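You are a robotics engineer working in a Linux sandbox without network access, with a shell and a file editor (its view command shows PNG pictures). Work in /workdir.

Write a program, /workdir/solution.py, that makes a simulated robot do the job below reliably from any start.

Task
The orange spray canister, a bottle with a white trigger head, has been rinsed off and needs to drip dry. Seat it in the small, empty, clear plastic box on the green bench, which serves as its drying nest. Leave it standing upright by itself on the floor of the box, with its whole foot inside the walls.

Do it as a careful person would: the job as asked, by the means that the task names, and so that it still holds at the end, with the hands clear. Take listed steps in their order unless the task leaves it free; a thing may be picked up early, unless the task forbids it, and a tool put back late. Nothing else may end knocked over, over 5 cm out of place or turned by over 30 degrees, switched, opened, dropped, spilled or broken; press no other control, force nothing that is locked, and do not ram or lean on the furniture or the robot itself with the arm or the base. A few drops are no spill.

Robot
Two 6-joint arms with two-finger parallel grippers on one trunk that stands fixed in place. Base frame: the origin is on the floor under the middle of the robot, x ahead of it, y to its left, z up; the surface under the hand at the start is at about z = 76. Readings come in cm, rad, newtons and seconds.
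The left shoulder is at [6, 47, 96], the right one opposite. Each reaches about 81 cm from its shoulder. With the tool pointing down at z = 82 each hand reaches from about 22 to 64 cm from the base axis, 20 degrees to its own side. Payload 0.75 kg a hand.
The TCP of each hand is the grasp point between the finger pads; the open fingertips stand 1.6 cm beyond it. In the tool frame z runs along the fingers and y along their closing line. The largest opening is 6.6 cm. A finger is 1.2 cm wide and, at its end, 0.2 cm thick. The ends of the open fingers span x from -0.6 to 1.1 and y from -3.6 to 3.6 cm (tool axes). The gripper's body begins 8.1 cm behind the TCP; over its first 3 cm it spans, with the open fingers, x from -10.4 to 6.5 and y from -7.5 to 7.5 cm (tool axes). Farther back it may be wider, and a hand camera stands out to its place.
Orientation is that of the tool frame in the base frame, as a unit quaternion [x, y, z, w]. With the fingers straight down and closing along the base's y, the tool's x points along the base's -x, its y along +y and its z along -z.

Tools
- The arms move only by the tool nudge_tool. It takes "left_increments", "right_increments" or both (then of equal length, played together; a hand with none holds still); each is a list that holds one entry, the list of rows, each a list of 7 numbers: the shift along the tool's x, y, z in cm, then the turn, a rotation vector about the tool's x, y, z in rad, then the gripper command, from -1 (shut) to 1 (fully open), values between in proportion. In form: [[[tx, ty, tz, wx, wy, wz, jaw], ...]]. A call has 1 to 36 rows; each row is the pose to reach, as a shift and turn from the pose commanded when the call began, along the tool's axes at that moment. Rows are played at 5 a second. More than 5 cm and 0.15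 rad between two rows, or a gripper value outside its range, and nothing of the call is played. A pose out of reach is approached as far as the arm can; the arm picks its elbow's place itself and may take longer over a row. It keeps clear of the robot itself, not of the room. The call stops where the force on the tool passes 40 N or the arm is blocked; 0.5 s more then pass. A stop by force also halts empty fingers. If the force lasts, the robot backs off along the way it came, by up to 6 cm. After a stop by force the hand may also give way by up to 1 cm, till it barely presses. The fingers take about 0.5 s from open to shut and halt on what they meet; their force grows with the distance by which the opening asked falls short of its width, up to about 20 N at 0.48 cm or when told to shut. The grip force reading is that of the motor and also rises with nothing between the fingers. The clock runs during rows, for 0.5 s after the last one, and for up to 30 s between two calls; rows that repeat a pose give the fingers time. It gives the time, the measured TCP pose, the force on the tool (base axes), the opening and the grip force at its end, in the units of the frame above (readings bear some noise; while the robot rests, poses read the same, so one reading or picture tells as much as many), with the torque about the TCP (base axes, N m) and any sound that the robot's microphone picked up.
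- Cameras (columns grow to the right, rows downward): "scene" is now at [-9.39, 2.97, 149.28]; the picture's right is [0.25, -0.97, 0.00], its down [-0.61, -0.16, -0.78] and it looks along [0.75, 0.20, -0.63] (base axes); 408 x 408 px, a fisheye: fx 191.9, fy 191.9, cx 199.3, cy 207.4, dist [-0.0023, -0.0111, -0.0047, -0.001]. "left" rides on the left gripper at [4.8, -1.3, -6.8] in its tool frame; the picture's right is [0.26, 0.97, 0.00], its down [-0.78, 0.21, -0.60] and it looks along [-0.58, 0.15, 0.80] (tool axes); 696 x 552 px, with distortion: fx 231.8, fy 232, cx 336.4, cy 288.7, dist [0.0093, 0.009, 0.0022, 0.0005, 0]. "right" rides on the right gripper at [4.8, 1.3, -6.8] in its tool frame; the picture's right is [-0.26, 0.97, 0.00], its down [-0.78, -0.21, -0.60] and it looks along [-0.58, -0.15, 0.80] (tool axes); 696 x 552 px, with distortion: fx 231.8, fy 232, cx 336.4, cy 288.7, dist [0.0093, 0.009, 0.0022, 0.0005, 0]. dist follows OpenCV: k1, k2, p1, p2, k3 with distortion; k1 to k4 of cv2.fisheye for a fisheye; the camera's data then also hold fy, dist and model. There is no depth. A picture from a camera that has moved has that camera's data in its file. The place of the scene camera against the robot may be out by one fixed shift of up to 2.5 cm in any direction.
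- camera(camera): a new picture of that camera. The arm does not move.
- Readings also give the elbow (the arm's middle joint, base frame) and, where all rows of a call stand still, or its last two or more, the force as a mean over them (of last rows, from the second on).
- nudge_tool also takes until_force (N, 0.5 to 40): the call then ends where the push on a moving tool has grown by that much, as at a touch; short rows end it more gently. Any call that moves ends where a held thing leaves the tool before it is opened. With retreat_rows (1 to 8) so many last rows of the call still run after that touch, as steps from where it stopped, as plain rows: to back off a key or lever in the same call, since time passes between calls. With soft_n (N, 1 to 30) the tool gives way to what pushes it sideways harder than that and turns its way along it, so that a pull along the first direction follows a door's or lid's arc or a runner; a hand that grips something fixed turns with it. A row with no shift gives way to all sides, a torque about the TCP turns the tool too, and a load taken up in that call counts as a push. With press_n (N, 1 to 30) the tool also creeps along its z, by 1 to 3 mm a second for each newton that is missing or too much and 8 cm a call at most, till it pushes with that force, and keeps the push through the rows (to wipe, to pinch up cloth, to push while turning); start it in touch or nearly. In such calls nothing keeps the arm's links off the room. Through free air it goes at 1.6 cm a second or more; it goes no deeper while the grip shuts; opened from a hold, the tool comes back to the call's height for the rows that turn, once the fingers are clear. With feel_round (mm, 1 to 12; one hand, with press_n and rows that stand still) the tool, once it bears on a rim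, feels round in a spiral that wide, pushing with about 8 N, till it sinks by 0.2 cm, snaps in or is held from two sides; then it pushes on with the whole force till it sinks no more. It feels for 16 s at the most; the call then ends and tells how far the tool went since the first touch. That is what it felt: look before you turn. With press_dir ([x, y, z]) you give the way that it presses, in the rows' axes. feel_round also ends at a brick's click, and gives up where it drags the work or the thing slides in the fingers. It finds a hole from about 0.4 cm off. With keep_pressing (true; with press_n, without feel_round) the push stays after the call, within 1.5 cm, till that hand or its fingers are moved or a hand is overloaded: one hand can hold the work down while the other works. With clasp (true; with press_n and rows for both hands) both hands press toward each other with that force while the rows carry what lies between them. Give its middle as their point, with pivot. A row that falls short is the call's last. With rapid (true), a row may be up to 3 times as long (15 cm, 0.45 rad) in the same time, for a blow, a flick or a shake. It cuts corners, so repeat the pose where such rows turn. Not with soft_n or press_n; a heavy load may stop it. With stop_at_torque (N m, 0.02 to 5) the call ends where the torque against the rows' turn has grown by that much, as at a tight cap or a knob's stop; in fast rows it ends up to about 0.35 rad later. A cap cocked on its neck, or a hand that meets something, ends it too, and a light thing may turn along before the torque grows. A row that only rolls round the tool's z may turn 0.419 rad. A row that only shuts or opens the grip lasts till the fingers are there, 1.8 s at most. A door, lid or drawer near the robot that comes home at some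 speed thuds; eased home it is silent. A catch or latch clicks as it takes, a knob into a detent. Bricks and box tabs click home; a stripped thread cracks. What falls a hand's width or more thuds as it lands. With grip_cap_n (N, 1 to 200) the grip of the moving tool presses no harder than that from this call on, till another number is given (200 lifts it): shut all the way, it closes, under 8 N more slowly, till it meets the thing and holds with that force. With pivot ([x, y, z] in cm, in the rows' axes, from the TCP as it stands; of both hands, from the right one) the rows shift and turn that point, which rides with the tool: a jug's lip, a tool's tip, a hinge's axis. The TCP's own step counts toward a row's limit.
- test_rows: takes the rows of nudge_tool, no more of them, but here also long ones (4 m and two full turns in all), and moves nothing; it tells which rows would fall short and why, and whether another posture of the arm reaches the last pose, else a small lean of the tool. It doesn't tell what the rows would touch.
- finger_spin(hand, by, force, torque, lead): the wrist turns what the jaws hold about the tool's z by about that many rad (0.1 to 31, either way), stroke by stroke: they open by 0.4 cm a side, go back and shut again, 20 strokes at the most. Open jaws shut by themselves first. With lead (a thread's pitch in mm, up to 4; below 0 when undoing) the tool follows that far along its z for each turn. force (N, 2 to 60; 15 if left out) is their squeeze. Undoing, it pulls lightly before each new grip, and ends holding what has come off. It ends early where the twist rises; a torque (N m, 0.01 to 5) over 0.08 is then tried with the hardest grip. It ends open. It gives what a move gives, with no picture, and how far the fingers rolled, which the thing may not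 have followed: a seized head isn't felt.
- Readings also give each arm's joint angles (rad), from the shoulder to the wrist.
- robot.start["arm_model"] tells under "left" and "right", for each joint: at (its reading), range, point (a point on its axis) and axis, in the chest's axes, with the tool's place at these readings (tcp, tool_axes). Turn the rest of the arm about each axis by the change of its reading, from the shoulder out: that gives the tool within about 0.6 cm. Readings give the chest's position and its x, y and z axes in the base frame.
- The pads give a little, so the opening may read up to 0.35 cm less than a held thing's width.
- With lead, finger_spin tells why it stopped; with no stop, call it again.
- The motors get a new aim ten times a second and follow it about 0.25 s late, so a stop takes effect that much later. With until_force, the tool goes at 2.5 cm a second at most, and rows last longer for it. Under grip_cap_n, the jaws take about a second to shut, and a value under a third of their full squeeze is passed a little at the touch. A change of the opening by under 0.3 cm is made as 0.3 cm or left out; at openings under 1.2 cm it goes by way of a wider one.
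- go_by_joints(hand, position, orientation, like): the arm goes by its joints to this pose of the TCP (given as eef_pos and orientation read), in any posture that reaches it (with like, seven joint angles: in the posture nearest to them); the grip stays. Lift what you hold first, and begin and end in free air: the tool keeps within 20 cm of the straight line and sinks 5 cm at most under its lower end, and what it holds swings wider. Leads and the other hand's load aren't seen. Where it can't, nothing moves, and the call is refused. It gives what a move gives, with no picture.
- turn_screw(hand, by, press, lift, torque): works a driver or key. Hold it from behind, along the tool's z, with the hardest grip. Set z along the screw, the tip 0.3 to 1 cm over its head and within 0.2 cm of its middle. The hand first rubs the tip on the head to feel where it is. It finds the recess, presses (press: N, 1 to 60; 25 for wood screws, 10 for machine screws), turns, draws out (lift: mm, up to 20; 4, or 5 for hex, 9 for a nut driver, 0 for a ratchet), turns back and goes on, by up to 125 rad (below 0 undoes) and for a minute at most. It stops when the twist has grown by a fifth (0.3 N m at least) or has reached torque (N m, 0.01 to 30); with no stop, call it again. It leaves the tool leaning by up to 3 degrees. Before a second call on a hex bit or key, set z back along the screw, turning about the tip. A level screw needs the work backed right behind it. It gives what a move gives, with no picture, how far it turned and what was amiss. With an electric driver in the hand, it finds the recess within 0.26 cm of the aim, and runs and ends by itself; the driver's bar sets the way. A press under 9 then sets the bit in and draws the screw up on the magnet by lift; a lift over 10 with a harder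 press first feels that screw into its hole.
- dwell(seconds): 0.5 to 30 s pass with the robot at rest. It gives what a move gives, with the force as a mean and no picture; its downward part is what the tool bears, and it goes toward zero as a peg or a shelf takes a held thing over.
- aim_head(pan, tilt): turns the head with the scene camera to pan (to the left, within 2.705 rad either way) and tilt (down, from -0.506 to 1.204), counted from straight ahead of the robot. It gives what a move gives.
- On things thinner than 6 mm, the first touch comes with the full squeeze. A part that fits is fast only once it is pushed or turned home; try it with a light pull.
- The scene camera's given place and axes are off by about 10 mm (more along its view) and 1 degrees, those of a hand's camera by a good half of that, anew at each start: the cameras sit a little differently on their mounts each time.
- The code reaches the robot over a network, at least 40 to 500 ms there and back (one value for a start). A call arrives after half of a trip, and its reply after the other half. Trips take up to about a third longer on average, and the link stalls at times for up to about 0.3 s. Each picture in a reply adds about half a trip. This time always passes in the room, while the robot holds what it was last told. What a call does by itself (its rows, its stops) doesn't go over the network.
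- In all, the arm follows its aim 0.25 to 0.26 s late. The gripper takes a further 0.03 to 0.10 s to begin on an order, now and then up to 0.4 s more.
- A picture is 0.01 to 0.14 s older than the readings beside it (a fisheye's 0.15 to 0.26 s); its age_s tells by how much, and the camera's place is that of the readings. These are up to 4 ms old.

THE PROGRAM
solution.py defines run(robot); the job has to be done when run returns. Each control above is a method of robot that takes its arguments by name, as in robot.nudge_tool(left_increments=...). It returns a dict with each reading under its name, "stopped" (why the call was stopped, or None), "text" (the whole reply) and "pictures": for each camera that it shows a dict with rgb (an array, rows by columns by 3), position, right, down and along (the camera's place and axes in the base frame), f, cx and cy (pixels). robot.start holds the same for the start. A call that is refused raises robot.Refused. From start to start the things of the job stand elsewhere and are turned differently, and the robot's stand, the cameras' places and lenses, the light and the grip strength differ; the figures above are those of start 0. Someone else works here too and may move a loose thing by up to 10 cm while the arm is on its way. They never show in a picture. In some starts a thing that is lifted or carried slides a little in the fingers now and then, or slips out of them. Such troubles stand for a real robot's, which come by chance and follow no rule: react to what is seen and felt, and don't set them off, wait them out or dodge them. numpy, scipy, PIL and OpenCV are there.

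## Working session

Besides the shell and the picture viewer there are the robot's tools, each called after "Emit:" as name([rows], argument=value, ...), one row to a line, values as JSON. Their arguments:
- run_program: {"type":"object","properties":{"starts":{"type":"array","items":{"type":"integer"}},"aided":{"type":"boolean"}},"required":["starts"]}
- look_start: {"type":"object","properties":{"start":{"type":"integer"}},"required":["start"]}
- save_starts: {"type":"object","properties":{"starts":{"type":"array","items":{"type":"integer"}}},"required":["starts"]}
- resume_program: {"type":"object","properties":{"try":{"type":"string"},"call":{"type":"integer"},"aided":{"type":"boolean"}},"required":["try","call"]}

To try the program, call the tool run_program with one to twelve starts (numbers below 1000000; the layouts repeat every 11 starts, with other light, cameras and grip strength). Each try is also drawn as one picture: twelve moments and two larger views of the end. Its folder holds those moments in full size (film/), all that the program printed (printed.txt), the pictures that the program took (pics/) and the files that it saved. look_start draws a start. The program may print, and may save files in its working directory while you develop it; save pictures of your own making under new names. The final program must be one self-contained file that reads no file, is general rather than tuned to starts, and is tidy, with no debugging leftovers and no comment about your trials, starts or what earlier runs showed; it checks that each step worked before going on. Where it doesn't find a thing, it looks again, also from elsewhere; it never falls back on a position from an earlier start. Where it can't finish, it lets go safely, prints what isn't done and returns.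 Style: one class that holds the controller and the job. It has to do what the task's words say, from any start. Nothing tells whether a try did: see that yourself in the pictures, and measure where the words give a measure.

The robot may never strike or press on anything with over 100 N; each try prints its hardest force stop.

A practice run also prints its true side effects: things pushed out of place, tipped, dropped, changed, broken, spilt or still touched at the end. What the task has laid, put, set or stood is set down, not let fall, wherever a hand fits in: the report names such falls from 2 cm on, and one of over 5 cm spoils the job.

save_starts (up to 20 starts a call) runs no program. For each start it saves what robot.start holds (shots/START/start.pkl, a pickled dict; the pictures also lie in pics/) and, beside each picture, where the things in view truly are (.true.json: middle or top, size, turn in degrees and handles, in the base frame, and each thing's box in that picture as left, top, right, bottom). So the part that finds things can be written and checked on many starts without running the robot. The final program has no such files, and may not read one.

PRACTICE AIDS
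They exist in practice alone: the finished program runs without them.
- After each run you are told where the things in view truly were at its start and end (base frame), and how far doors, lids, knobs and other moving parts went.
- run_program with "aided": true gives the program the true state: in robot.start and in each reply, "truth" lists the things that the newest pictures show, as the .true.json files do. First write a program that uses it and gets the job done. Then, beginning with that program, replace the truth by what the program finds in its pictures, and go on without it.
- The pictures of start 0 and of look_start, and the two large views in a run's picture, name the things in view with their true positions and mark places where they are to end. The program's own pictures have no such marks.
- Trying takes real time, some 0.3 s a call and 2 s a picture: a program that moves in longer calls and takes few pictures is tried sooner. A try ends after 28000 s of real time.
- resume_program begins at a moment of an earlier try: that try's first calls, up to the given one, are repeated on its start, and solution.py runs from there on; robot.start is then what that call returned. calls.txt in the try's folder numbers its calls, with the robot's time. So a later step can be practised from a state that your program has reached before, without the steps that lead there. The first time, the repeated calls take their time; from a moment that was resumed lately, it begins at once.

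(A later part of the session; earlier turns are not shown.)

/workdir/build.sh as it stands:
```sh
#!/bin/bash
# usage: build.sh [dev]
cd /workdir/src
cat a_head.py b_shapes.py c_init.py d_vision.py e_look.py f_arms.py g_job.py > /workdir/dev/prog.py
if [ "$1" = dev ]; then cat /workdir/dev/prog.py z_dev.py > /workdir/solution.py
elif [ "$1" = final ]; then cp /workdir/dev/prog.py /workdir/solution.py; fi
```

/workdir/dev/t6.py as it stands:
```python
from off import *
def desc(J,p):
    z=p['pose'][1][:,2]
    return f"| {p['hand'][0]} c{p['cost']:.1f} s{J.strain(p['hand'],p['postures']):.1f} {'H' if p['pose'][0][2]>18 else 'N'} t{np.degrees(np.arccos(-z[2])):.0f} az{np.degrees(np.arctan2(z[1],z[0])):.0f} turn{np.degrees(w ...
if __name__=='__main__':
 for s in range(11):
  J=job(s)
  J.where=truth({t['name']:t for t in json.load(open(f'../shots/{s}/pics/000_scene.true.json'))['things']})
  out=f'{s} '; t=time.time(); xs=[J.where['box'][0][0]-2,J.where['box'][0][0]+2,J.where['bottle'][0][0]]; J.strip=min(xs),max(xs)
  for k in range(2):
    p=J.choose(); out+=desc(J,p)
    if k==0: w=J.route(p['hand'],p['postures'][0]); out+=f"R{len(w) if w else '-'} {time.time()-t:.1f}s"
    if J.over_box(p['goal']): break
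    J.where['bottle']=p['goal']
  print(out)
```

```bash
cd /workdir; cat src/f_arms.py
```

```text
    # ------------------------------------------------------------------ the arms' geometry

    def measure_arm(self, hand):
        """Link lengths and joint ranges, from the robot's model turned back to zero readings."""
        model, chest, real = self.now["arm_model"][hand], self.now["chest position"], [0, 1, 3, 4, 5, 6]
        points = np.vstack([np.array(model["point"])[real], model["tcp"]]) + chest
        axes, at = unit(np.array(model["axis"])[real]), np.array(model["at"])[real]
        for i in reversed(range(6)):
            back = turned(-axes[i] * at[i])
            points[i + 1:] = (points[i + 1:] - points[i]) @ back.T + points[i]
            axes[i + 1:] = axes[i + 1:] @ back.T
        upper = points[2] - points[1]
        return dict(shoulder=points[1], upper=np.linalg.norm(upper), bend=np.arctan2(upper[0], upper[2]),
                    fore=np.linalg.norm(points[4] - points[2]), tool=np.linalg.norm(points[6] - points[4]),
                    sign=np.sign(axes.sum(1)), range=np.array(model["range"])[real])

    @staticmethod
    def other(hand):
        return HANDS[hand == "left"]

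    def reading(self, hand):
        return np.array(self.now[hand + "_eef_pos"]), Rotation.from_quat(self.now[hand + "_orientation"]).as_matrix()

    def tool(self, hand):
        """The tool's pose: its reading, corrected by what its camera last showed."""
        return compose(compose(self.reading(hand), invert(self.tips[hand])), compose(self.error[hand], self.tips[hand]))

    def joints(self, hand):
        return np.delete(self.now[hand + "_joint angles"], 2)

    def forward(self, hand, joints):
        """The tool's pose, the elbow and the wrist."""
        arm = self.arm[hand]
        q = joints * arm["sign"]
        elbow = arm["shoulder"] + rot_z(q[0]) @ rot_y(q[1] + arm["bend"])[:, 2] * arm["upper"]
        fore = rot_z(q[0]) @ rot_y(q[1] + q[2])
        wrist = elbow + fore[:, 2] * arm["fore"]
        axes = fore @ rot_z(q[3]) @ rot_y(q[4]) @ rot_z(q[5])
        return (wrist + axes[:, 2] * arm["tool"], axes), elbow, wrist

    def inverse(self, hand, pose):
        """The postures that reach a pose within the joints' ranges."""
        arm = self.arm[hand]
        wrist = pose[0] - pose[1][:, 2] * arm["tool"] - arm["shoulder"]
        span = np.linalg.norm(wrist)
        cosine = (span ** 2 - arm["upper"] ** 2 - arm["fore"] ** 2) / (2 * arm["upper"] * arm["fore"])
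        if abs(cosine) >= 1:
            return []
        knee, waist = np.arccos(cosine), np.arctan2(wrist[1], wrist[0])
        pitch = np.arccos(wrist[2] / span) - np.arctan2(arm["fore"] * np.sin(knee), arm["upper"] + arm["fore"] * cosine)
        m = (rot_z(waist) @ rot_y(pitch + knee)).T @ pose[1]
        postures = [arm["sign"] * [waist, pitch - arm["bend"], knee + arm["bend"], np.arctan2(s * m[1, 2], s * m[0, 2]),
                                   s * np.arccos(np.clip(m[2, 2], -1, 1)), np.arctan2(s * m[2, 1], -s * m[2, 0])]
                    for s in (1, -1)]
        return [q for q in postures if np.all((q > arm["range"][:, 0] + 0.08) & (q < arm["range"][:, 1] - 0.08))]

    def follow(self, hand, joints, path):
        """The postures along a path, or None if the arm can't follow it smoothly."""
        postures = [joints]
        for pose in path:
            near = [q for q in self.inverse(hand, pose) if np.abs(q - postures[-1]).max() < 0.55]
            if not near:
                return None
            postures.append(near[0])
        return np.array(postures)

    def strain(self, hand, postures):
        """A cost for coming near a joint's end, a straight wrist or a straight elbow."""
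        arm = self.arm[hand]
        room = np.minimum(postures - arm["range"][:, 0], arm["range"][:, 1] - postures).min()
        return 9 * (max(0, 0.35 - room) + max(0, 0.5 - np.abs(postures[:, 4]).min())
                    + max(0, 0.85 - (postures[:, 2] - arm["bend"]).min()))

    def balls(self, hand, joints):
        """Balls that fill the hand, the upper arm and the forearm."""
        pose, elbow, wrist = self.forward(hand, joints)
        links = [(*(a + (b - a) * t), 4.5) for a, b in ((self.arm[hand]["shoulder"], elbow), (elbow, wrist))
                 for t in (0.4, 0.6, 0.8, 1.0)]
        return np.vstack([placed(HAND_BALLS, pose), links])

    def obstacles(self, *things):
        return np.vstack([np.zeros((0, 4))] + [placed(SHAPES[thing]["balls"], self.where[thing])
                                               for thing in things if thing in self.where])

    def clearance(self, hand, joints, obstacles, floor=BENCH, finger_allowance=0.0):
        """The least gap from an arm to the floor, the bench's back, the plate, its own shoulder and the obstacles."""
        balls, count, shoulder = self.balls(hand, joints), len(HAND_BALLS), self.arm[hand]["shoulder"]
        own = gaps(balls, np.array([(*(shoulder - 8 * UP), 10), (*shoulder, 7), *balls[count:count + 4]]))
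        own[count:] = np.inf
        plate = np.linalg.norm(np.maximum(balls[:, [0, 2]] - PLATE, 0), axis=1)
        back = max([35] + [pose[0][0] for pose in self.where.values()]) + 25
        room = np.min([balls[:, 2] - floor, back - balls[:, 0], plate], 0) - balls[:, 3]
        gap = np.min([room, own, gaps(balls, obstacles)], 0)
        gap[:len(FINGER_BALLS)] += finger_allowance
        return gap.min()

    def route(self, hand, goal, floor=BENCH + 6):
        """Postures that lead to the goal with room to spare, or None."""
        start, idle = self.joints(hand), self.other(hand)
        obstacles = np.vstack([self.obstacles("bottle", "box"), self.balls(idle, self.joints(idle))])
        ends = [(q, self.clearance(hand, q, obstacles, floor)) for q in (start, goal)]

        def free(a, b):
            return all(self.clearance(hand, q, obstacles, floor)
                       > min(3.5, *(gap - 0.3 + 8 * np.abs(q - end).max() for end, gap in ends))
                       for q in np.linspace(a, b, int(np.abs(b - a).max() / 0.06) + 2)[1:])

        def raised(q, by):
            return np.clip(q - [0, by, 0, 0, 0, 0], *(self.arm[hand]["range"] + [0.1, -0.1]).T)

        middle = (start + goal) / 2
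        ways = [[]] + [[raised(q, by) for q in via] for by in (0.2, 0.4, 0.6, 0.9)
                       for via in ([middle], [start], [goal], [start, goal])]
        ways += [[raised(middle + self.dice.normal(size=6) * spread, 0.3)] for spread in np.linspace(0.2, 0.6, 60)]
        return next((way + [goal] for way in ways if all(map(free, [start] + way, way + [goal]))), None)

    # ------------------------------------------------------------------ moving

    def note(self, hand, reply, aim):
        """Takes in the reply to a move; a move that was stopped is a setback."""
        self.now = reply
        self.aim[hand] = self.reading(hand) if reply["stopped"] else aim
        if reply["stopped"]:
            raise RuntimeError(f"the {hand} hand was stopped: {reply['stopped']}")

    def travel(self, hand, way):
        """Goes through the postures in legs so short that the robot takes no path of its own."""
        way = [self.joints(hand)] + way
        legs = [np.linspace(a, b, int(np.abs(b - a).max() / 0.9) + 2)[1:] for a, b in zip(way, way[1:])]
        for joints in np.vstack(legs):
            pose = self.forward(hand, joints)[0]
            self.note(hand, self.robot.go_by_joints(
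                hand=hand, position=pose[0].tolist(), orientation=Rotation.from_matrix(pose[1]).as_quat().tolist(),
                like=np.insert(joints, 2, 0.0).tolist()), pose)

    def play(self, hand, aims, jaws=None):
        jaws = [self.jaw[hand]] * len(aims) if jaws is None else jaws
        for first in range(0, len(aims), 36):
            part = list(zip(aims, jaws))[first:first + 36]
            steps = [(compose(invert(self.aim[hand]), aim), jaw) for aim, jaw in part]
            rows = [[*step[0].tolist(), *turn_of(step[1]).tolist(), float(jaw)] for step, jaw in steps]
            self.jaw[hand] = part[-1][1]
            self.note(hand, self.robot.nudge_tool(**{hand + "_increments": [rows]}), part[-1][0])

    def move(self, hand, *poses, step=1.5):
        """Takes the tool along straight lines, its command staying as far ahead of it as it is now."""
        at, aim = self.tool(hand), self.aim[hand]
        self.play(hand, path_through([aim] + [(pose[0] - at[0] + aim[0], pose[1] @ at[1].T @ aim[1])
                                              for pose in poses], step))

    def reach(self, hand, *poses, step=1.5, within=0.3):
        """Moves, then makes up for what the soft joints have fallen short by."""
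        self.move(hand, *poses, step=step)
        for _ in range(2):
            distance, angle = apart(poses[-1], self.tool(hand))
            if distance < within and angle < 0.1 * within:
                break
            self.move(hand, poses[-1], step=step)

    def set_jaws(self, hand, jaws):
        self.play(hand, [self.aim[hand]] * len(jaws), jaws)
```

```bash
cd /workdir; cat src/g_job.py
```

```text
    # ------------------------------------------------------------------ planning

    def seats(self):
        """The two ways in which the bottle can stand in the middle of the box."""
        seat = upright(self.where["box"], BOX_FLOOR)
        return [seat, compose(seat, HALF_TURN)]

    def seat_for(self, pose):
        return min(self.seats(), key=lambda seat: abs(wrap(heading(seat) - heading(pose))))

    def gap_to_box(self, pose):
        """The gap, seen from above, between the box and the bottle's body at this pose."""
        middle = compose(invert(self.where["box"]), pose)[0][:2]
        return np.linalg.norm(np.maximum(np.abs(middle) - (6.1, 2.5), 0)) - 2 - 4.1

    def over_box(self, pose, by=(3.5, 1.7)):
        return np.all(np.abs(compose(invert(self.where["box"]), pose)[0][:2]) < by)

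    def foot_height(self, pose=None):
        position, axes = self.where["bottle"] if pose is None else pose
        return (FOOT @ axes[2]).min() + position[2] - BENCH

    def free_spot(self, x, y, gap=1.0):
        """The nearest place where the bottle can stand clear of the box, the bench's edge and the things behind."""
        spots = (np.array([np.clip(x, *self.strip), y + by, BENCH]) for by in sorted(range(-30, 31), key=abs))
        return next(spot for spot in spots if self.gap_to_box((spot, np.eye(3))) > gap)

    def raising_path(self, start, goal):
        """Poses of a fallen bottle as it is turned and brought upright over the goal, its foot staying low.

        On the bench its neck goes straight and draws the foot along; in the box the foot goes straight.
        """
        if lean(start) < FALLEN:
            return []
        pivot = (0 if self.over_box(goal) else NECK) * UP
        tip, turn = turn_of(upright(start)[1] @ start[1].T), wrap(heading(goal) - heading(start))
        first, last = (pose[0] + pose[1] @ pivot for pose in (start, goal))
        path = []
        for t in np.linspace(0, 1, 22)[1:]:
            raised = np.interp(t, (0, 0.1, 0.4, 1), (0, 0.15, 0.15, 1))
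            axes = rot_z(turn * ramp(t, 0.1, 0.7)) @ turned(tip * raised) @ start[1]
            pose = first + (last - first) * t - axes @ pivot, axes
            path.append(shifted(pose, UP * (self.foot_height(start) + LOW * raised - self.foot_height(pose))))
        return path

    def carry_path(self, start, goal):
        """Poses of the bottle on its way to above the goal: low over the bench, high where the box is near."""
        line = [upright(start)] + path_through([upright(start), upright(goal)], 2.0, 0.2)
        if self.over_box(start) and self.over_box(goal) and apart(line[0], line[-1])[1] < 0.5:
            return [upright(start, LOW)]
        near = 6.5 if self.over_box(goal) else 3.5
        heights = [HIGH if self.gap_to_box(pose) < near else LOW for pose in line]
        path = [upright(start, heights[0])]
        for a, b, from_height, to_height in zip(line, line[1:], heights, heights[1:]):
            if from_height != to_height:
                path.append(upright(a if to_height > from_height else b, HIGH))
            path.append(upright(b, to_height))
        return path

    def plan(self, start, goals):
        """The easiest way for one hand to take the bottle from the start to one of the goals, or None."""
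        box, plans = self.obstacles("box"), []
        for goal in goals:
            turn = abs(wrap(heading(goal) - heading(start)))
            course = [start] + self.raising_path(start, goal)
            room = [gaps(placed(SHAPES["bottle"]["balls"], pose), box).min() for pose in course]
            if turn > 2.9 or (not self.over_box(goal) and min(room) < min(0, room[0] - 0.5)):
                continue
            course = path_through(course + self.carry_path(course[-1], goal) + [goal], 2.5, 0.2)
            high = max(pose[0][2] for pose in course) > BENCH + BOX_HEIGHT
            for hand, (number, grasp) in itertools.product(HANDS, enumerate(GRASPS)):
                held, off = grasp["pose"], shifted(grasp["pose"], grasp["out"] * STANDOFF)
                above = shifted(compose(start, off), RISE * UP)
                for joints in self.inverse(hand, above):
                    postures = self.follow(hand, joints, itertools.chain(
                        path_through([above, compose(start, off), compose(start, held)], 2.5),
                        (compose(pose, held) for pose in course),
                        (compose(goal, pose) for pose in path_through([held, off], 2.5))))
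                    if postures is not None:
                        stretch = max(np.linalg.norm((compose(pose, held)[0] - self.arm[hand]["shoulder"])[:2])
                                      for pose in (start, goal)) - EASY_REACH
                        cost = (grasp["cost"] + grasp["risk"] * high + self.strain(hand, postures) + turn / 4
                                + max(0, stretch / 4) ** 2 + self.failed.count((hand, number)))
                        plans.append(dict(grasp, cost=cost, hand=hand, number=number, postures=postures,
                                          start=start, goal=goal, course=course))
        return next((plan for plan in sorted(plans, key=lambda plan: plan["cost"])
                     if all(self.clearance(plan["hand"], q, box, BENCH, 2.2 - plan["jaw"]) > 1.5
                            for q in plan["postures"])), None)

    def choose(self):
        """A plan that ends in the box, or at a spot on the bench from which there is a much better one."""
        start = self.where["bottle"]
        fallen = lean(start) > FALLEN
        leans_in_box = fallen and self.over_box(start, (7.5, 3.5))
        direct = self.plan(start, [self.seat_for(start)] if leans_in_box else [] if fallen else self.seats())
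        options = [(direct["cost"], direct)] if direct else []
        if not leans_in_box and (not direct or direct["cost"] > 1.8):
            x, y = self.where["box"][0][:2]
            middle = start[0] + start[1] @ SHAPES["bottle"]["middle"]
            spots = [self.free_spot(*middle[:2]), self.free_spot(0, 0, 4), self.free_spot(x, y + 19, 4),
                     self.free_spot(x, y - 19, 4)]
            for spot, yaw in itertools.product(spots, np.arange(8) * np.pi / 4):
                first = self.plan(start, [(spot, rot_z(yaw))])
                if first:
                    onward = self.plan(first["goal"], self.seats())
                    options.append((first["cost"] + (onward["cost"] + 1 if onward else 20), first))
        if not options:
            raise RuntimeError("no hand can take the bottle")
        return min(options, key=lambda option: option[0])[1]

    def lookout(self, plan):
        """What the idle hand is to look at, so as to see both the goal and the box, and what it is to keep out of."""
        target, side = upright(plan["goal"], 7)[0], 1 if plan["hand"] == "left" else -1
        target[1] -= side * max(0, side * (target[1] - self.where["box"][0][1]) - 19)
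        return target, np.vstack([self.balls(plan["hand"], q) for q in plan["postures"][::3]]
                                 + [placed(SHAPES["bottle"]["balls"], pose) for pose in plan["course"][::3]])

    def watch(self, hand, target, keep_out, floor=BENCH + 6, variety=0.0):
        """Takes a hand to where its camera sees the target from the side, clear of the balls to keep out of."""
        def awkward(stand):
            return abs(stand[0]) + stand[1] + abs(stand[2] - 30) / 15 + variety * self.dice.random()

        obstacles = np.vstack([self.obstacles("bottle", "box"), keep_out])
        toward = -np.pi / 2 if hand == "left" else np.pi / 2
        stands = itertools.product((0, 0.25, -0.25, 0.55, -0.55, 0.9, -0.9), (0.55, 0.75, 1.0), (30, 27, 34, 40))
        for swing, dip, distance in sorted(stands, key=awkward):
            for roll in (toward, -toward):
                sight = tool_axes(toward + swing, np.pi / 2 - dip, roll)
                axes = sight @ rot_y(0.14)
                pose = target - sight[:, 2] * distance - axes @ invert(self.tips[hand])[0], axes
                for joints in sorted(self.inverse(hand, pose), key=lambda q: np.abs(q - self.joints(hand)).sum()):
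                    way = self.clearance(hand, joints, obstacles, floor) > 3.5 and self.route(hand, joints, floor)
                    if way:
                        self.travel(hand, way)
                        return True
        return False

    # ------------------------------------------------------------------ the job

    def find(self):
        """Looks for bottle and box, from other places too if they aren't seen."""
        over_all = BENCH + BOTTLE_HEIGHT
        stands = [("right", 0), ("left", 20), ("right", -25), ("left", -5), ("left", 40), ("right", 20)]
        while not all(self.look().values()):
            if not stands:
                raise RuntimeError("bottle and box aren't both to be seen")
            hand, y = stands.pop(0)
            self.move(hand, shifted(self.tool(hand), UP * max(0, over_all + 8 - self.tool(hand)[0][2])))
            self.watch(hand, np.array([36, y, BENCH + 12]), np.zeros((0, 4)), over_all)
        xs = [self.where["box"][0][0] + by for by in (-2, 2)]
        if lean(self.where["bottle"]) < STANDING:
            xs.append(self.where["bottle"][0][0])
        self.strip = min(self.strip[0], *xs), max(self.strip[1], *xs)

    def seated(self):
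        """Whether the bottle stands upright on the floor of the box, with its whole foot inside the walls."""
        inside = compose(invert(self.where["box"]), self.where["bottle"])
        foot = FOOT @ inside[1].T + inside[0]
        return lean(inside) < 0.07 and abs(inside[0][2] - BOX_FLOOR) < 0.7 and np.all(np.abs(foot[:, :2]) < (7.4, 3.9))

    def pick(self, plan):
        """Brings the open fingers round the bottle, looking on the way, and shuts them."""
        hand, grasp, out = plan["hand"], plan["pose"], plan["out"]
        way = self.route(hand, plan["postures"][0])
        if not way:
            raise RuntimeError(f"the {hand} hand has no free way to the bottle")
        self.travel(hand, way)
        if hand not in self.calibrated and self.jaw[hand] == 1:
            self.calibrate(hand)
        if plan["jaw"] != self.jaw[hand]:
            self.set_jaws(hand, [plan["jaw"]] * 2)
        before = plan["start"]
        for back in (STANDOFF, 4, 0, 0, 0, None):
            seen = self.look()["bottle"]
            distance, angle = apart(before, self.where["bottle"])
            if not seen or distance > 3 or angle > 0.3:
                raise RuntimeError("the bottle isn't where it was")
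            before = self.where["bottle"]
            miss = compose(invert(before), self.tool(hand))
            if np.all(np.abs(miss[0] - grasp[0]) < (0.5, 0.3, 0.35)) and apart(miss, grasp)[1] < 0.08:
                break
            if back is None:
                raise RuntimeError("the fingers don't settle round the bottle")
            if back < STANDOFF:
                self.hand, self.grasp = hand, plan
            self.reach(hand, compose(before, shifted(grasp, out * back)), within=0.25 + 0.08 * back)
        self.set_jaws(hand, [0.4, 0.1, -0.2, -0.6, -1, -1, -1])
        if not plan["widths"][0] < self.now[hand + "_gripper_width"] < plan["widths"][1]:
            raise RuntimeError("the fingers haven't shut on the right part of the bottle")
        self.grip, self.stood = compose(invert(self.tool(hand)), before), False

    def holding(self):
        if self.grip is not None and self.now[self.hand + "_gripper_width"] < 1.0:
            self.grip = None
        return self.grip is not None

    def inspect(self):
        """Measures the held bottle, and the box if it is over that, looking from elsewhere too if need be."""
        for attempt in range(4):
            if attempt > 1:
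                self.watch(self.other(self.hand), *self.grasp["lookout"], variety=3.0)
            if attempt:
                self.set_jaws(self.hand, [-1])
            if not self.holding():
                raise RuntimeError("the bottle has slipped out")
            seen = self.look()
            if seen["bottle"] and (seen["box"] or self.gap_to_box(self.where["bottle"]) > 0):
                return
        raise RuntimeError("the held bottle or the box under it isn't to be seen")

    def check_grip(self):
        """Refuses to carry on with a bottle that has slid past its collar, to its very top or to the fingertips."""
        tool = invert(self.grip)
        if tool[0][2] > min(self.grasp["pose"][0][2] + 2.3, BOTTLE_HEIGHT - 0.8) or -tool[0][:2] @ tool[1][:2, 2] > 1.4:
            raise RuntimeError("the bottle has slid in the fingers")

    def steer(self, *poses, step=1.5, within=0.4):
        """Takes the held bottle through the poses and measures it again."""
        tools = [compose(pose, invert(self.grip)) for pose in poses]
        if self.follow(self.hand, self.joints(self.hand), path_through([self.tool(self.hand)] + tools, 2.0)) is None:
            raise RuntimeError("the arm can't take the bottle there")
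        self.reach(self.hand, *tools, step=step, within=within)
        self.inspect()

    def align(self, goal, height):
        """Brings the held bottle upright over the seat that is turned like the goal, its foot at the height."""
        for _ in range(6):
            bottle, seat = self.where["bottle"], self.seat_for(goal)
            off = compose(invert(seat), bottle)
            in_line = self.over_box(bottle, (1.2, 0.4)) and abs(heading(off)) < 0.08 and lean(off) < 0.05
            if in_line and abs(self.foot_height() - height) < 1.2:
                return
            if height > BOX_HEIGHT and self.foot_height() < BOX_HEIGHT + 0.8:
                self.steer(shifted(bottle, UP * (height - self.foot_height())))
            elif height < BOX_HEIGHT and not self.over_box(bottle):
                raise RuntimeError("the bottle isn't over the box")
            else:
                self.steer(upright(seat, height), step=1.5 if height > BOX_HEIGHT else 0.8)
        raise RuntimeError("the bottle doesn't come in line with the box")

    def set_down(self, floor):
        """Lowers the held bottle until its foot bears on the floor, and lets go once it stands upright."""
        height = np.inf
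        for doubt in (0.35, 0.7, 1.0, 1.0, 1.0):
            if lean(self.where["bottle"]) > STANDING:
                self.steer(upright(self.where["bottle"], max(floor + 0.5, self.foot_height())), step=0.8)
                height = np.inf
            self.move(self.hand, shifted(self.tool(self.hand), -UP * (self.foot_height() - floor + 0.7)), step=0.6)
            self.inspect()
            before, height = height, self.foot_height() - floor
            sinks_no_more = before - 0.3 < height < 1.8
            if (height < doubt or sinks_no_more) and lean(self.where["bottle"]) < STANDING:
                self.stood = True
                return self.let_go()
        raise RuntimeError("the bottle doesn't come to stand")

    def let_go(self):
        """Opens the hand that is at the bottle and takes it away the way it came."""
        hand, grasp, self.grip = self.hand, self.grasp, None
        if self.jaw[hand] < grasp["jaw"]:
            self.play(hand, path_through([self.aim[hand], self.reading(hand)], 2.0))
            self.set_jaws(hand, np.minimum([-0.25, -0.1, 0.1, 0.4, 0.7, 1, 1], grasp["jaw"]))
        self.hand, tool = None, self.tool(hand)
        clear = shifted(tool, tool[1] @ grasp["pose"][1].T @ grasp["out"] * (STANDOFF - 1))
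        self.move(hand, clear, shifted(clear, RISE * UP))

    def transfer(self, plan):
        """Carries the bottle to the plan's goal and stands it there."""
        into_box = self.over_box(plan["goal"])
        plan["lookout"] = self.lookout(plan)
        self.watch(self.other(plan["hand"]), *plan["lookout"])
        self.failed.append((plan["hand"], plan["number"]))
        self.pick(plan)
        raising = self.raising_path(self.where["bottle"], plan["goal"])
        for first in range(0, len(raising), 7):
            self.steer(*raising[first:first + 7], step=1.0, within=1.0)
        self.steer(self.carry_path(self.where["bottle"], plan["goal"])[0], step=1.0, within=1.0)
        self.check_grip()
        path = self.carry_path(self.where["bottle"], self.seat_for(plan["goal"]) if into_box else plan["goal"])
        rise = [i for i, pose in enumerate(path) if pose[0][2] > BENCH + BOX_HEIGHT]
        if not into_box:
            self.steer(*path)
        elif rise:
            if self.foot_height() < BOX_HEIGHT:
                self.steer(*path[:rise[0] + 1], within=0.8)
                self.check_grip()
            self.align(plan["goal"], HIGH)
        if into_box:
            self.align(plan["goal"], BOX_HEIGHT - 2.5)
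        self.set_down(BOX_FLOOR if into_box else 0)
        self.failed.pop()

    def recover(self):
        """After a setback: stands a held bottle down at the nearest safe place and takes the hand away."""
        if not self.holding():
            return self.hand and self.let_go()
        self.inspect()
        bottle, height = self.where["bottle"], self.foot_height()
        if height < 0.6 and not STANDING < lean(bottle) < 1.2:
            return self.let_go()
        if self.over_box(bottle):
            if height > BOX_HEIGHT - 1:
                self.align(bottle, HIGH)
            return self.set_down(BOX_FLOOR)
        spot = self.free_spot(*bottle[0][:2]), upright(bottle)[1]
        if apart(spot, upright(bottle))[0] > 1:
            self.steer(upright(spot, max(height, LOW)))
        self.set_down(0)

    def give_up(self):
        """Lowers a bottle that is still held until it bears on something, and takes the hand away."""
        if self.holding():
            down = self.aim[self.hand][1].T @ -UP
            rows = [[*(down * by).tolist(), 0, 0, 0, -1] for by in np.linspace(0, self.foot_height() + 1, 20)]
            self.now = self.robot.nudge_tool(**{self.hand + "_increments": [rows]}, until_force=25)
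            self.aim[self.hand] = self.reading(self.hand)
        if self.hand:
            self.let_go()

    def stand_back(self):
        """Raises a hand that is still near the bottle."""
        for hand in HANDS:
            tool = self.tool(hand)
            if apart(tool, upright(self.where["bottle"], BOTTLE_HEIGHT))[0] < 1.5 * STANDOFF:
                path = path_through([tool, shifted(tool, STANDOFF * UP)], 2.0)
                while self.follow(hand, self.joints(hand), path) is None:
                    path.pop()
                if path:
                    self.move(hand, path[-1])

    def run(self):
        self.now = self.robot.aim_head(pan=0.2, tilt=0.95)
        for hand in HANDS:
            self.calibrate(hand)
        for left in range(ATTEMPTS, -1, -1):
            try:
                self.recover()
                self.find()
                if self.seated() and (self.stood or left < ATTEMPTS // 2):
                    self.stand_back()
                    print("The bottle stands upright in the box.")
                    return
                if left:
                    self.transfer(self.choose())
            except (RuntimeError, self.robot.Refused) as setback:
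                print("Setback:", setback)
        print("Not done: the bottle isn't seated in the box.")
        try:
            self.give_up()
        except (RuntimeError, self.robot.Refused) as setback:
            print("Not done: the hand isn't clear;", setback)


def run(robot):
    Job(robot).run()
```

```bash
cd /workdir; ./build.sh final; awk 'length>120' solution.py | wc -l; wc -l solution.py; python3 -m pyflakes solution.py 2>&1 | head; cd dev; timeout 500 python3 t6.py 2>&1 | tail -30
```

```text
0
1193 solution.py
python3.13: No module named pyflakes
0 | l c0.4 s0.0 N t70 az-25 turn-26 to[33. -5.] cl4.7 R3 0.2s
1 | l c0.2 s0.0 N t80 az0 turn-54 to[36.  7.] cl3.5 R2 7.6s| r c0.4 s0.0 N t80 az180 turn0 to[ 38. -10.] cl2.6 
2 | l c1.3 s0.9 N t70 az180 turn52 to[33.  0.] cl5.0 R2 0.3s
3 | l c0.1 s0.0 N t80 az180 turn26 to[35.  0.] cl7.5 R3 11.1s| r c0.0 s0.0 N t80 az0 turn0 to[ 43. -15.] cl3.2 
4 | l c0.4 s0.0 N t80 az-25 turn-50 to[33.  0.] cl3.1 R1 0.3s
5 | l c0.0 s0.0 N t80 az0 turn-5 to[33.  0.] cl2.0 R1 0.2s
6 | l c0.1 s0.0 N t70 az180 turn0 to[33. -5.] cl5.0 R3 0.2s
7 | l c1.5 s1.1 N t70 az180 turn-67 to[33. -5.] cl2.7 R2 0.2s
8 | l c0.7 s0.4 N t70 az180 turn-48 to[33. 19.] cl3.6 R2 7.5s| l c0.6 s0.2 N t80 az180 turn-90 to[33.  0.] cl1.9 
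9 | l c0.9 s0.5 N t80 az180 turn-96 to[33. -5.] cl2.1 R3 0.2s
10 | l c0.5 s0.0 N t70 az-25 turn-55 to[33.  0.] cl4.3 R1 0.2s
```

```bash
cd /workdir/dev; cat t13.py; timeout 550 python3 t13.py 40 2>&1 | tail -15
```

```text
from off import *
from t6 import desc
import sys
from multiprocessing import Pool
def case(k):
    rng=np.random.default_rng(k); s=int(rng.choice([0,1,2,3,4,5])); J=job(s)
    J.where=truth({t['name']:t for t in json.load(open(f'../shots/{s}/pics/000_scene.true.json'))['things']}); box=J.where['box']
    if k%2: box=J.where['box']=(box[0]+[rng.uniform(-6,6),rng.uniform(-8,8),0],rot_z(rng.uniform(-.5,.5))@box[1])
    while True:
        b=(np.array([rng.uniform(max(25,box[0][0]-9),box[0][0]+9),box[0][1]+rng.uniform(8,38),76]),rot_z(rng.uniform(-np.pi,np.pi)))
        if J.gap_to_box(b)>1: break
    J.where['bottle']=b; J.strip=(min(box[0][0]-2,b[0][0]),max(box[0][0]+2,b[0][0]))
    out=f'{k} box{box[0][:2].round()}{np.degrees(heading(box)):.0f} b{b[0][:2].round()}{np.degrees(heading(b)):.0f} '; worst=0
    def travel(hand,way):
        q=way[-1]; p=J.forward(hand,q)[0]; J.now=dict(J.now); J.now[hand+'_joint angles']=np.insert(q,2,0); J.now[hand+'_eef_pos']=p[0]; J.now[hand+'_orientation']=Rotation.from_matrix(p[1]).as_quat()
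    J.travel=travel
    for leg in range(3):
        try: p=J.choose()
        except RuntimeError: return 99,out+'NONE'
        keep=[J.balls(p['hand'],q) for q in p['postures'][::3]]+[placed(SHAPES['bottle']['balls'],pose) for pose in p['course'][::3]]
        w=J.watch(J.other(p['hand']),upright(p['goal'],7)[0],np.vstack(keep)); r=J.route(p['hand'],p['postures'][0])
        out+=desc(J,p)+('' if w else 'NOWATCH ')+('' if r else 'NOROUTE '); worst=max(worst,p['cost'],0 if w else 50,0 if r else 60)
        if J.over_box(p['goal']): return worst,out
        J.where['bottle']=p['goal']; q=p['postures'][-1]; up=shifted(J.forward(p['hand'],q)[0],RISE*UP); Q=J.follow(p['hand'],q,path_through([J.forward(p['hand'],q)[0],up],2))
        travel(p['hand'],[q if Q is None else Q[-1]])
    return 98,out
if __name__=='__main__':
    with Pool(2) as P: R=P.map(case,range(int(sys.argv[1])),1)
    print(np.percentile([r[0] for r in R],[50,75,90,95]),sum(r[1].count('|')>1 for r in R),'two-leg')
    for r in R:
        if r[0]>1.9 or ' H ' in r[1]: print(r[1])
[0.62 1.64 1.83 1.96] 18 two-leg
3 box[30.  5.]-85 b[26. 26.]-8 | l c2.0 s1.5 N t70 az0 turn-78 to[30.  5.] cl2.1 
7 box[38.  4.]-106 b[34. 39.]-178 | l c1.7 s0.0 H t30 az180 turn-2 to[38. 23.] cl8.0 | l c0.5 s0.0 N t80 az180 turn-106 to[38.  4.] cl2.6 
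9 box[30.  2.]-74 b[35. 37.]130 | l c1.8 s0.0 H t15 az180 turn-40 to[30. 21.] cl12.5 | l c0.4 s0.4 N t80 az180 turn16 to[30.  2.] cl2.8 
14 box[33. -5.]-90 b[31. 24.]130 | l c2.0 s0.0 H t15 az180 turn-40 to[31. 12.] cl12.6 | l c0.0 s0.0 N t80 az180 turn0 to[33. -5.] cl3.4 
21 box[39. -7.]-114 b[42. 31.]-28 | l c2.0 s0.4 N t80 az25 turn-86 to[39. -7.] cl3.1 
22 box[33.  0.]-90 b[33. 38.]127 | l c1.7 s0.0 H t15 az180 turn-37 to[33. 19.] cl12.0 | l c0.0 s0.0 N t80 az180 turn0 to[33.  0.] cl3.4 
35 box[33.  2.]-64 b[40. 34.]146 | l c1.8 s0.0 H t15 az180 turn-11 to[40. 34.] cl17.4 | l c0.7 s0.6 N t80 az180 turn-19 to[33.  2.] cl2.8 
```

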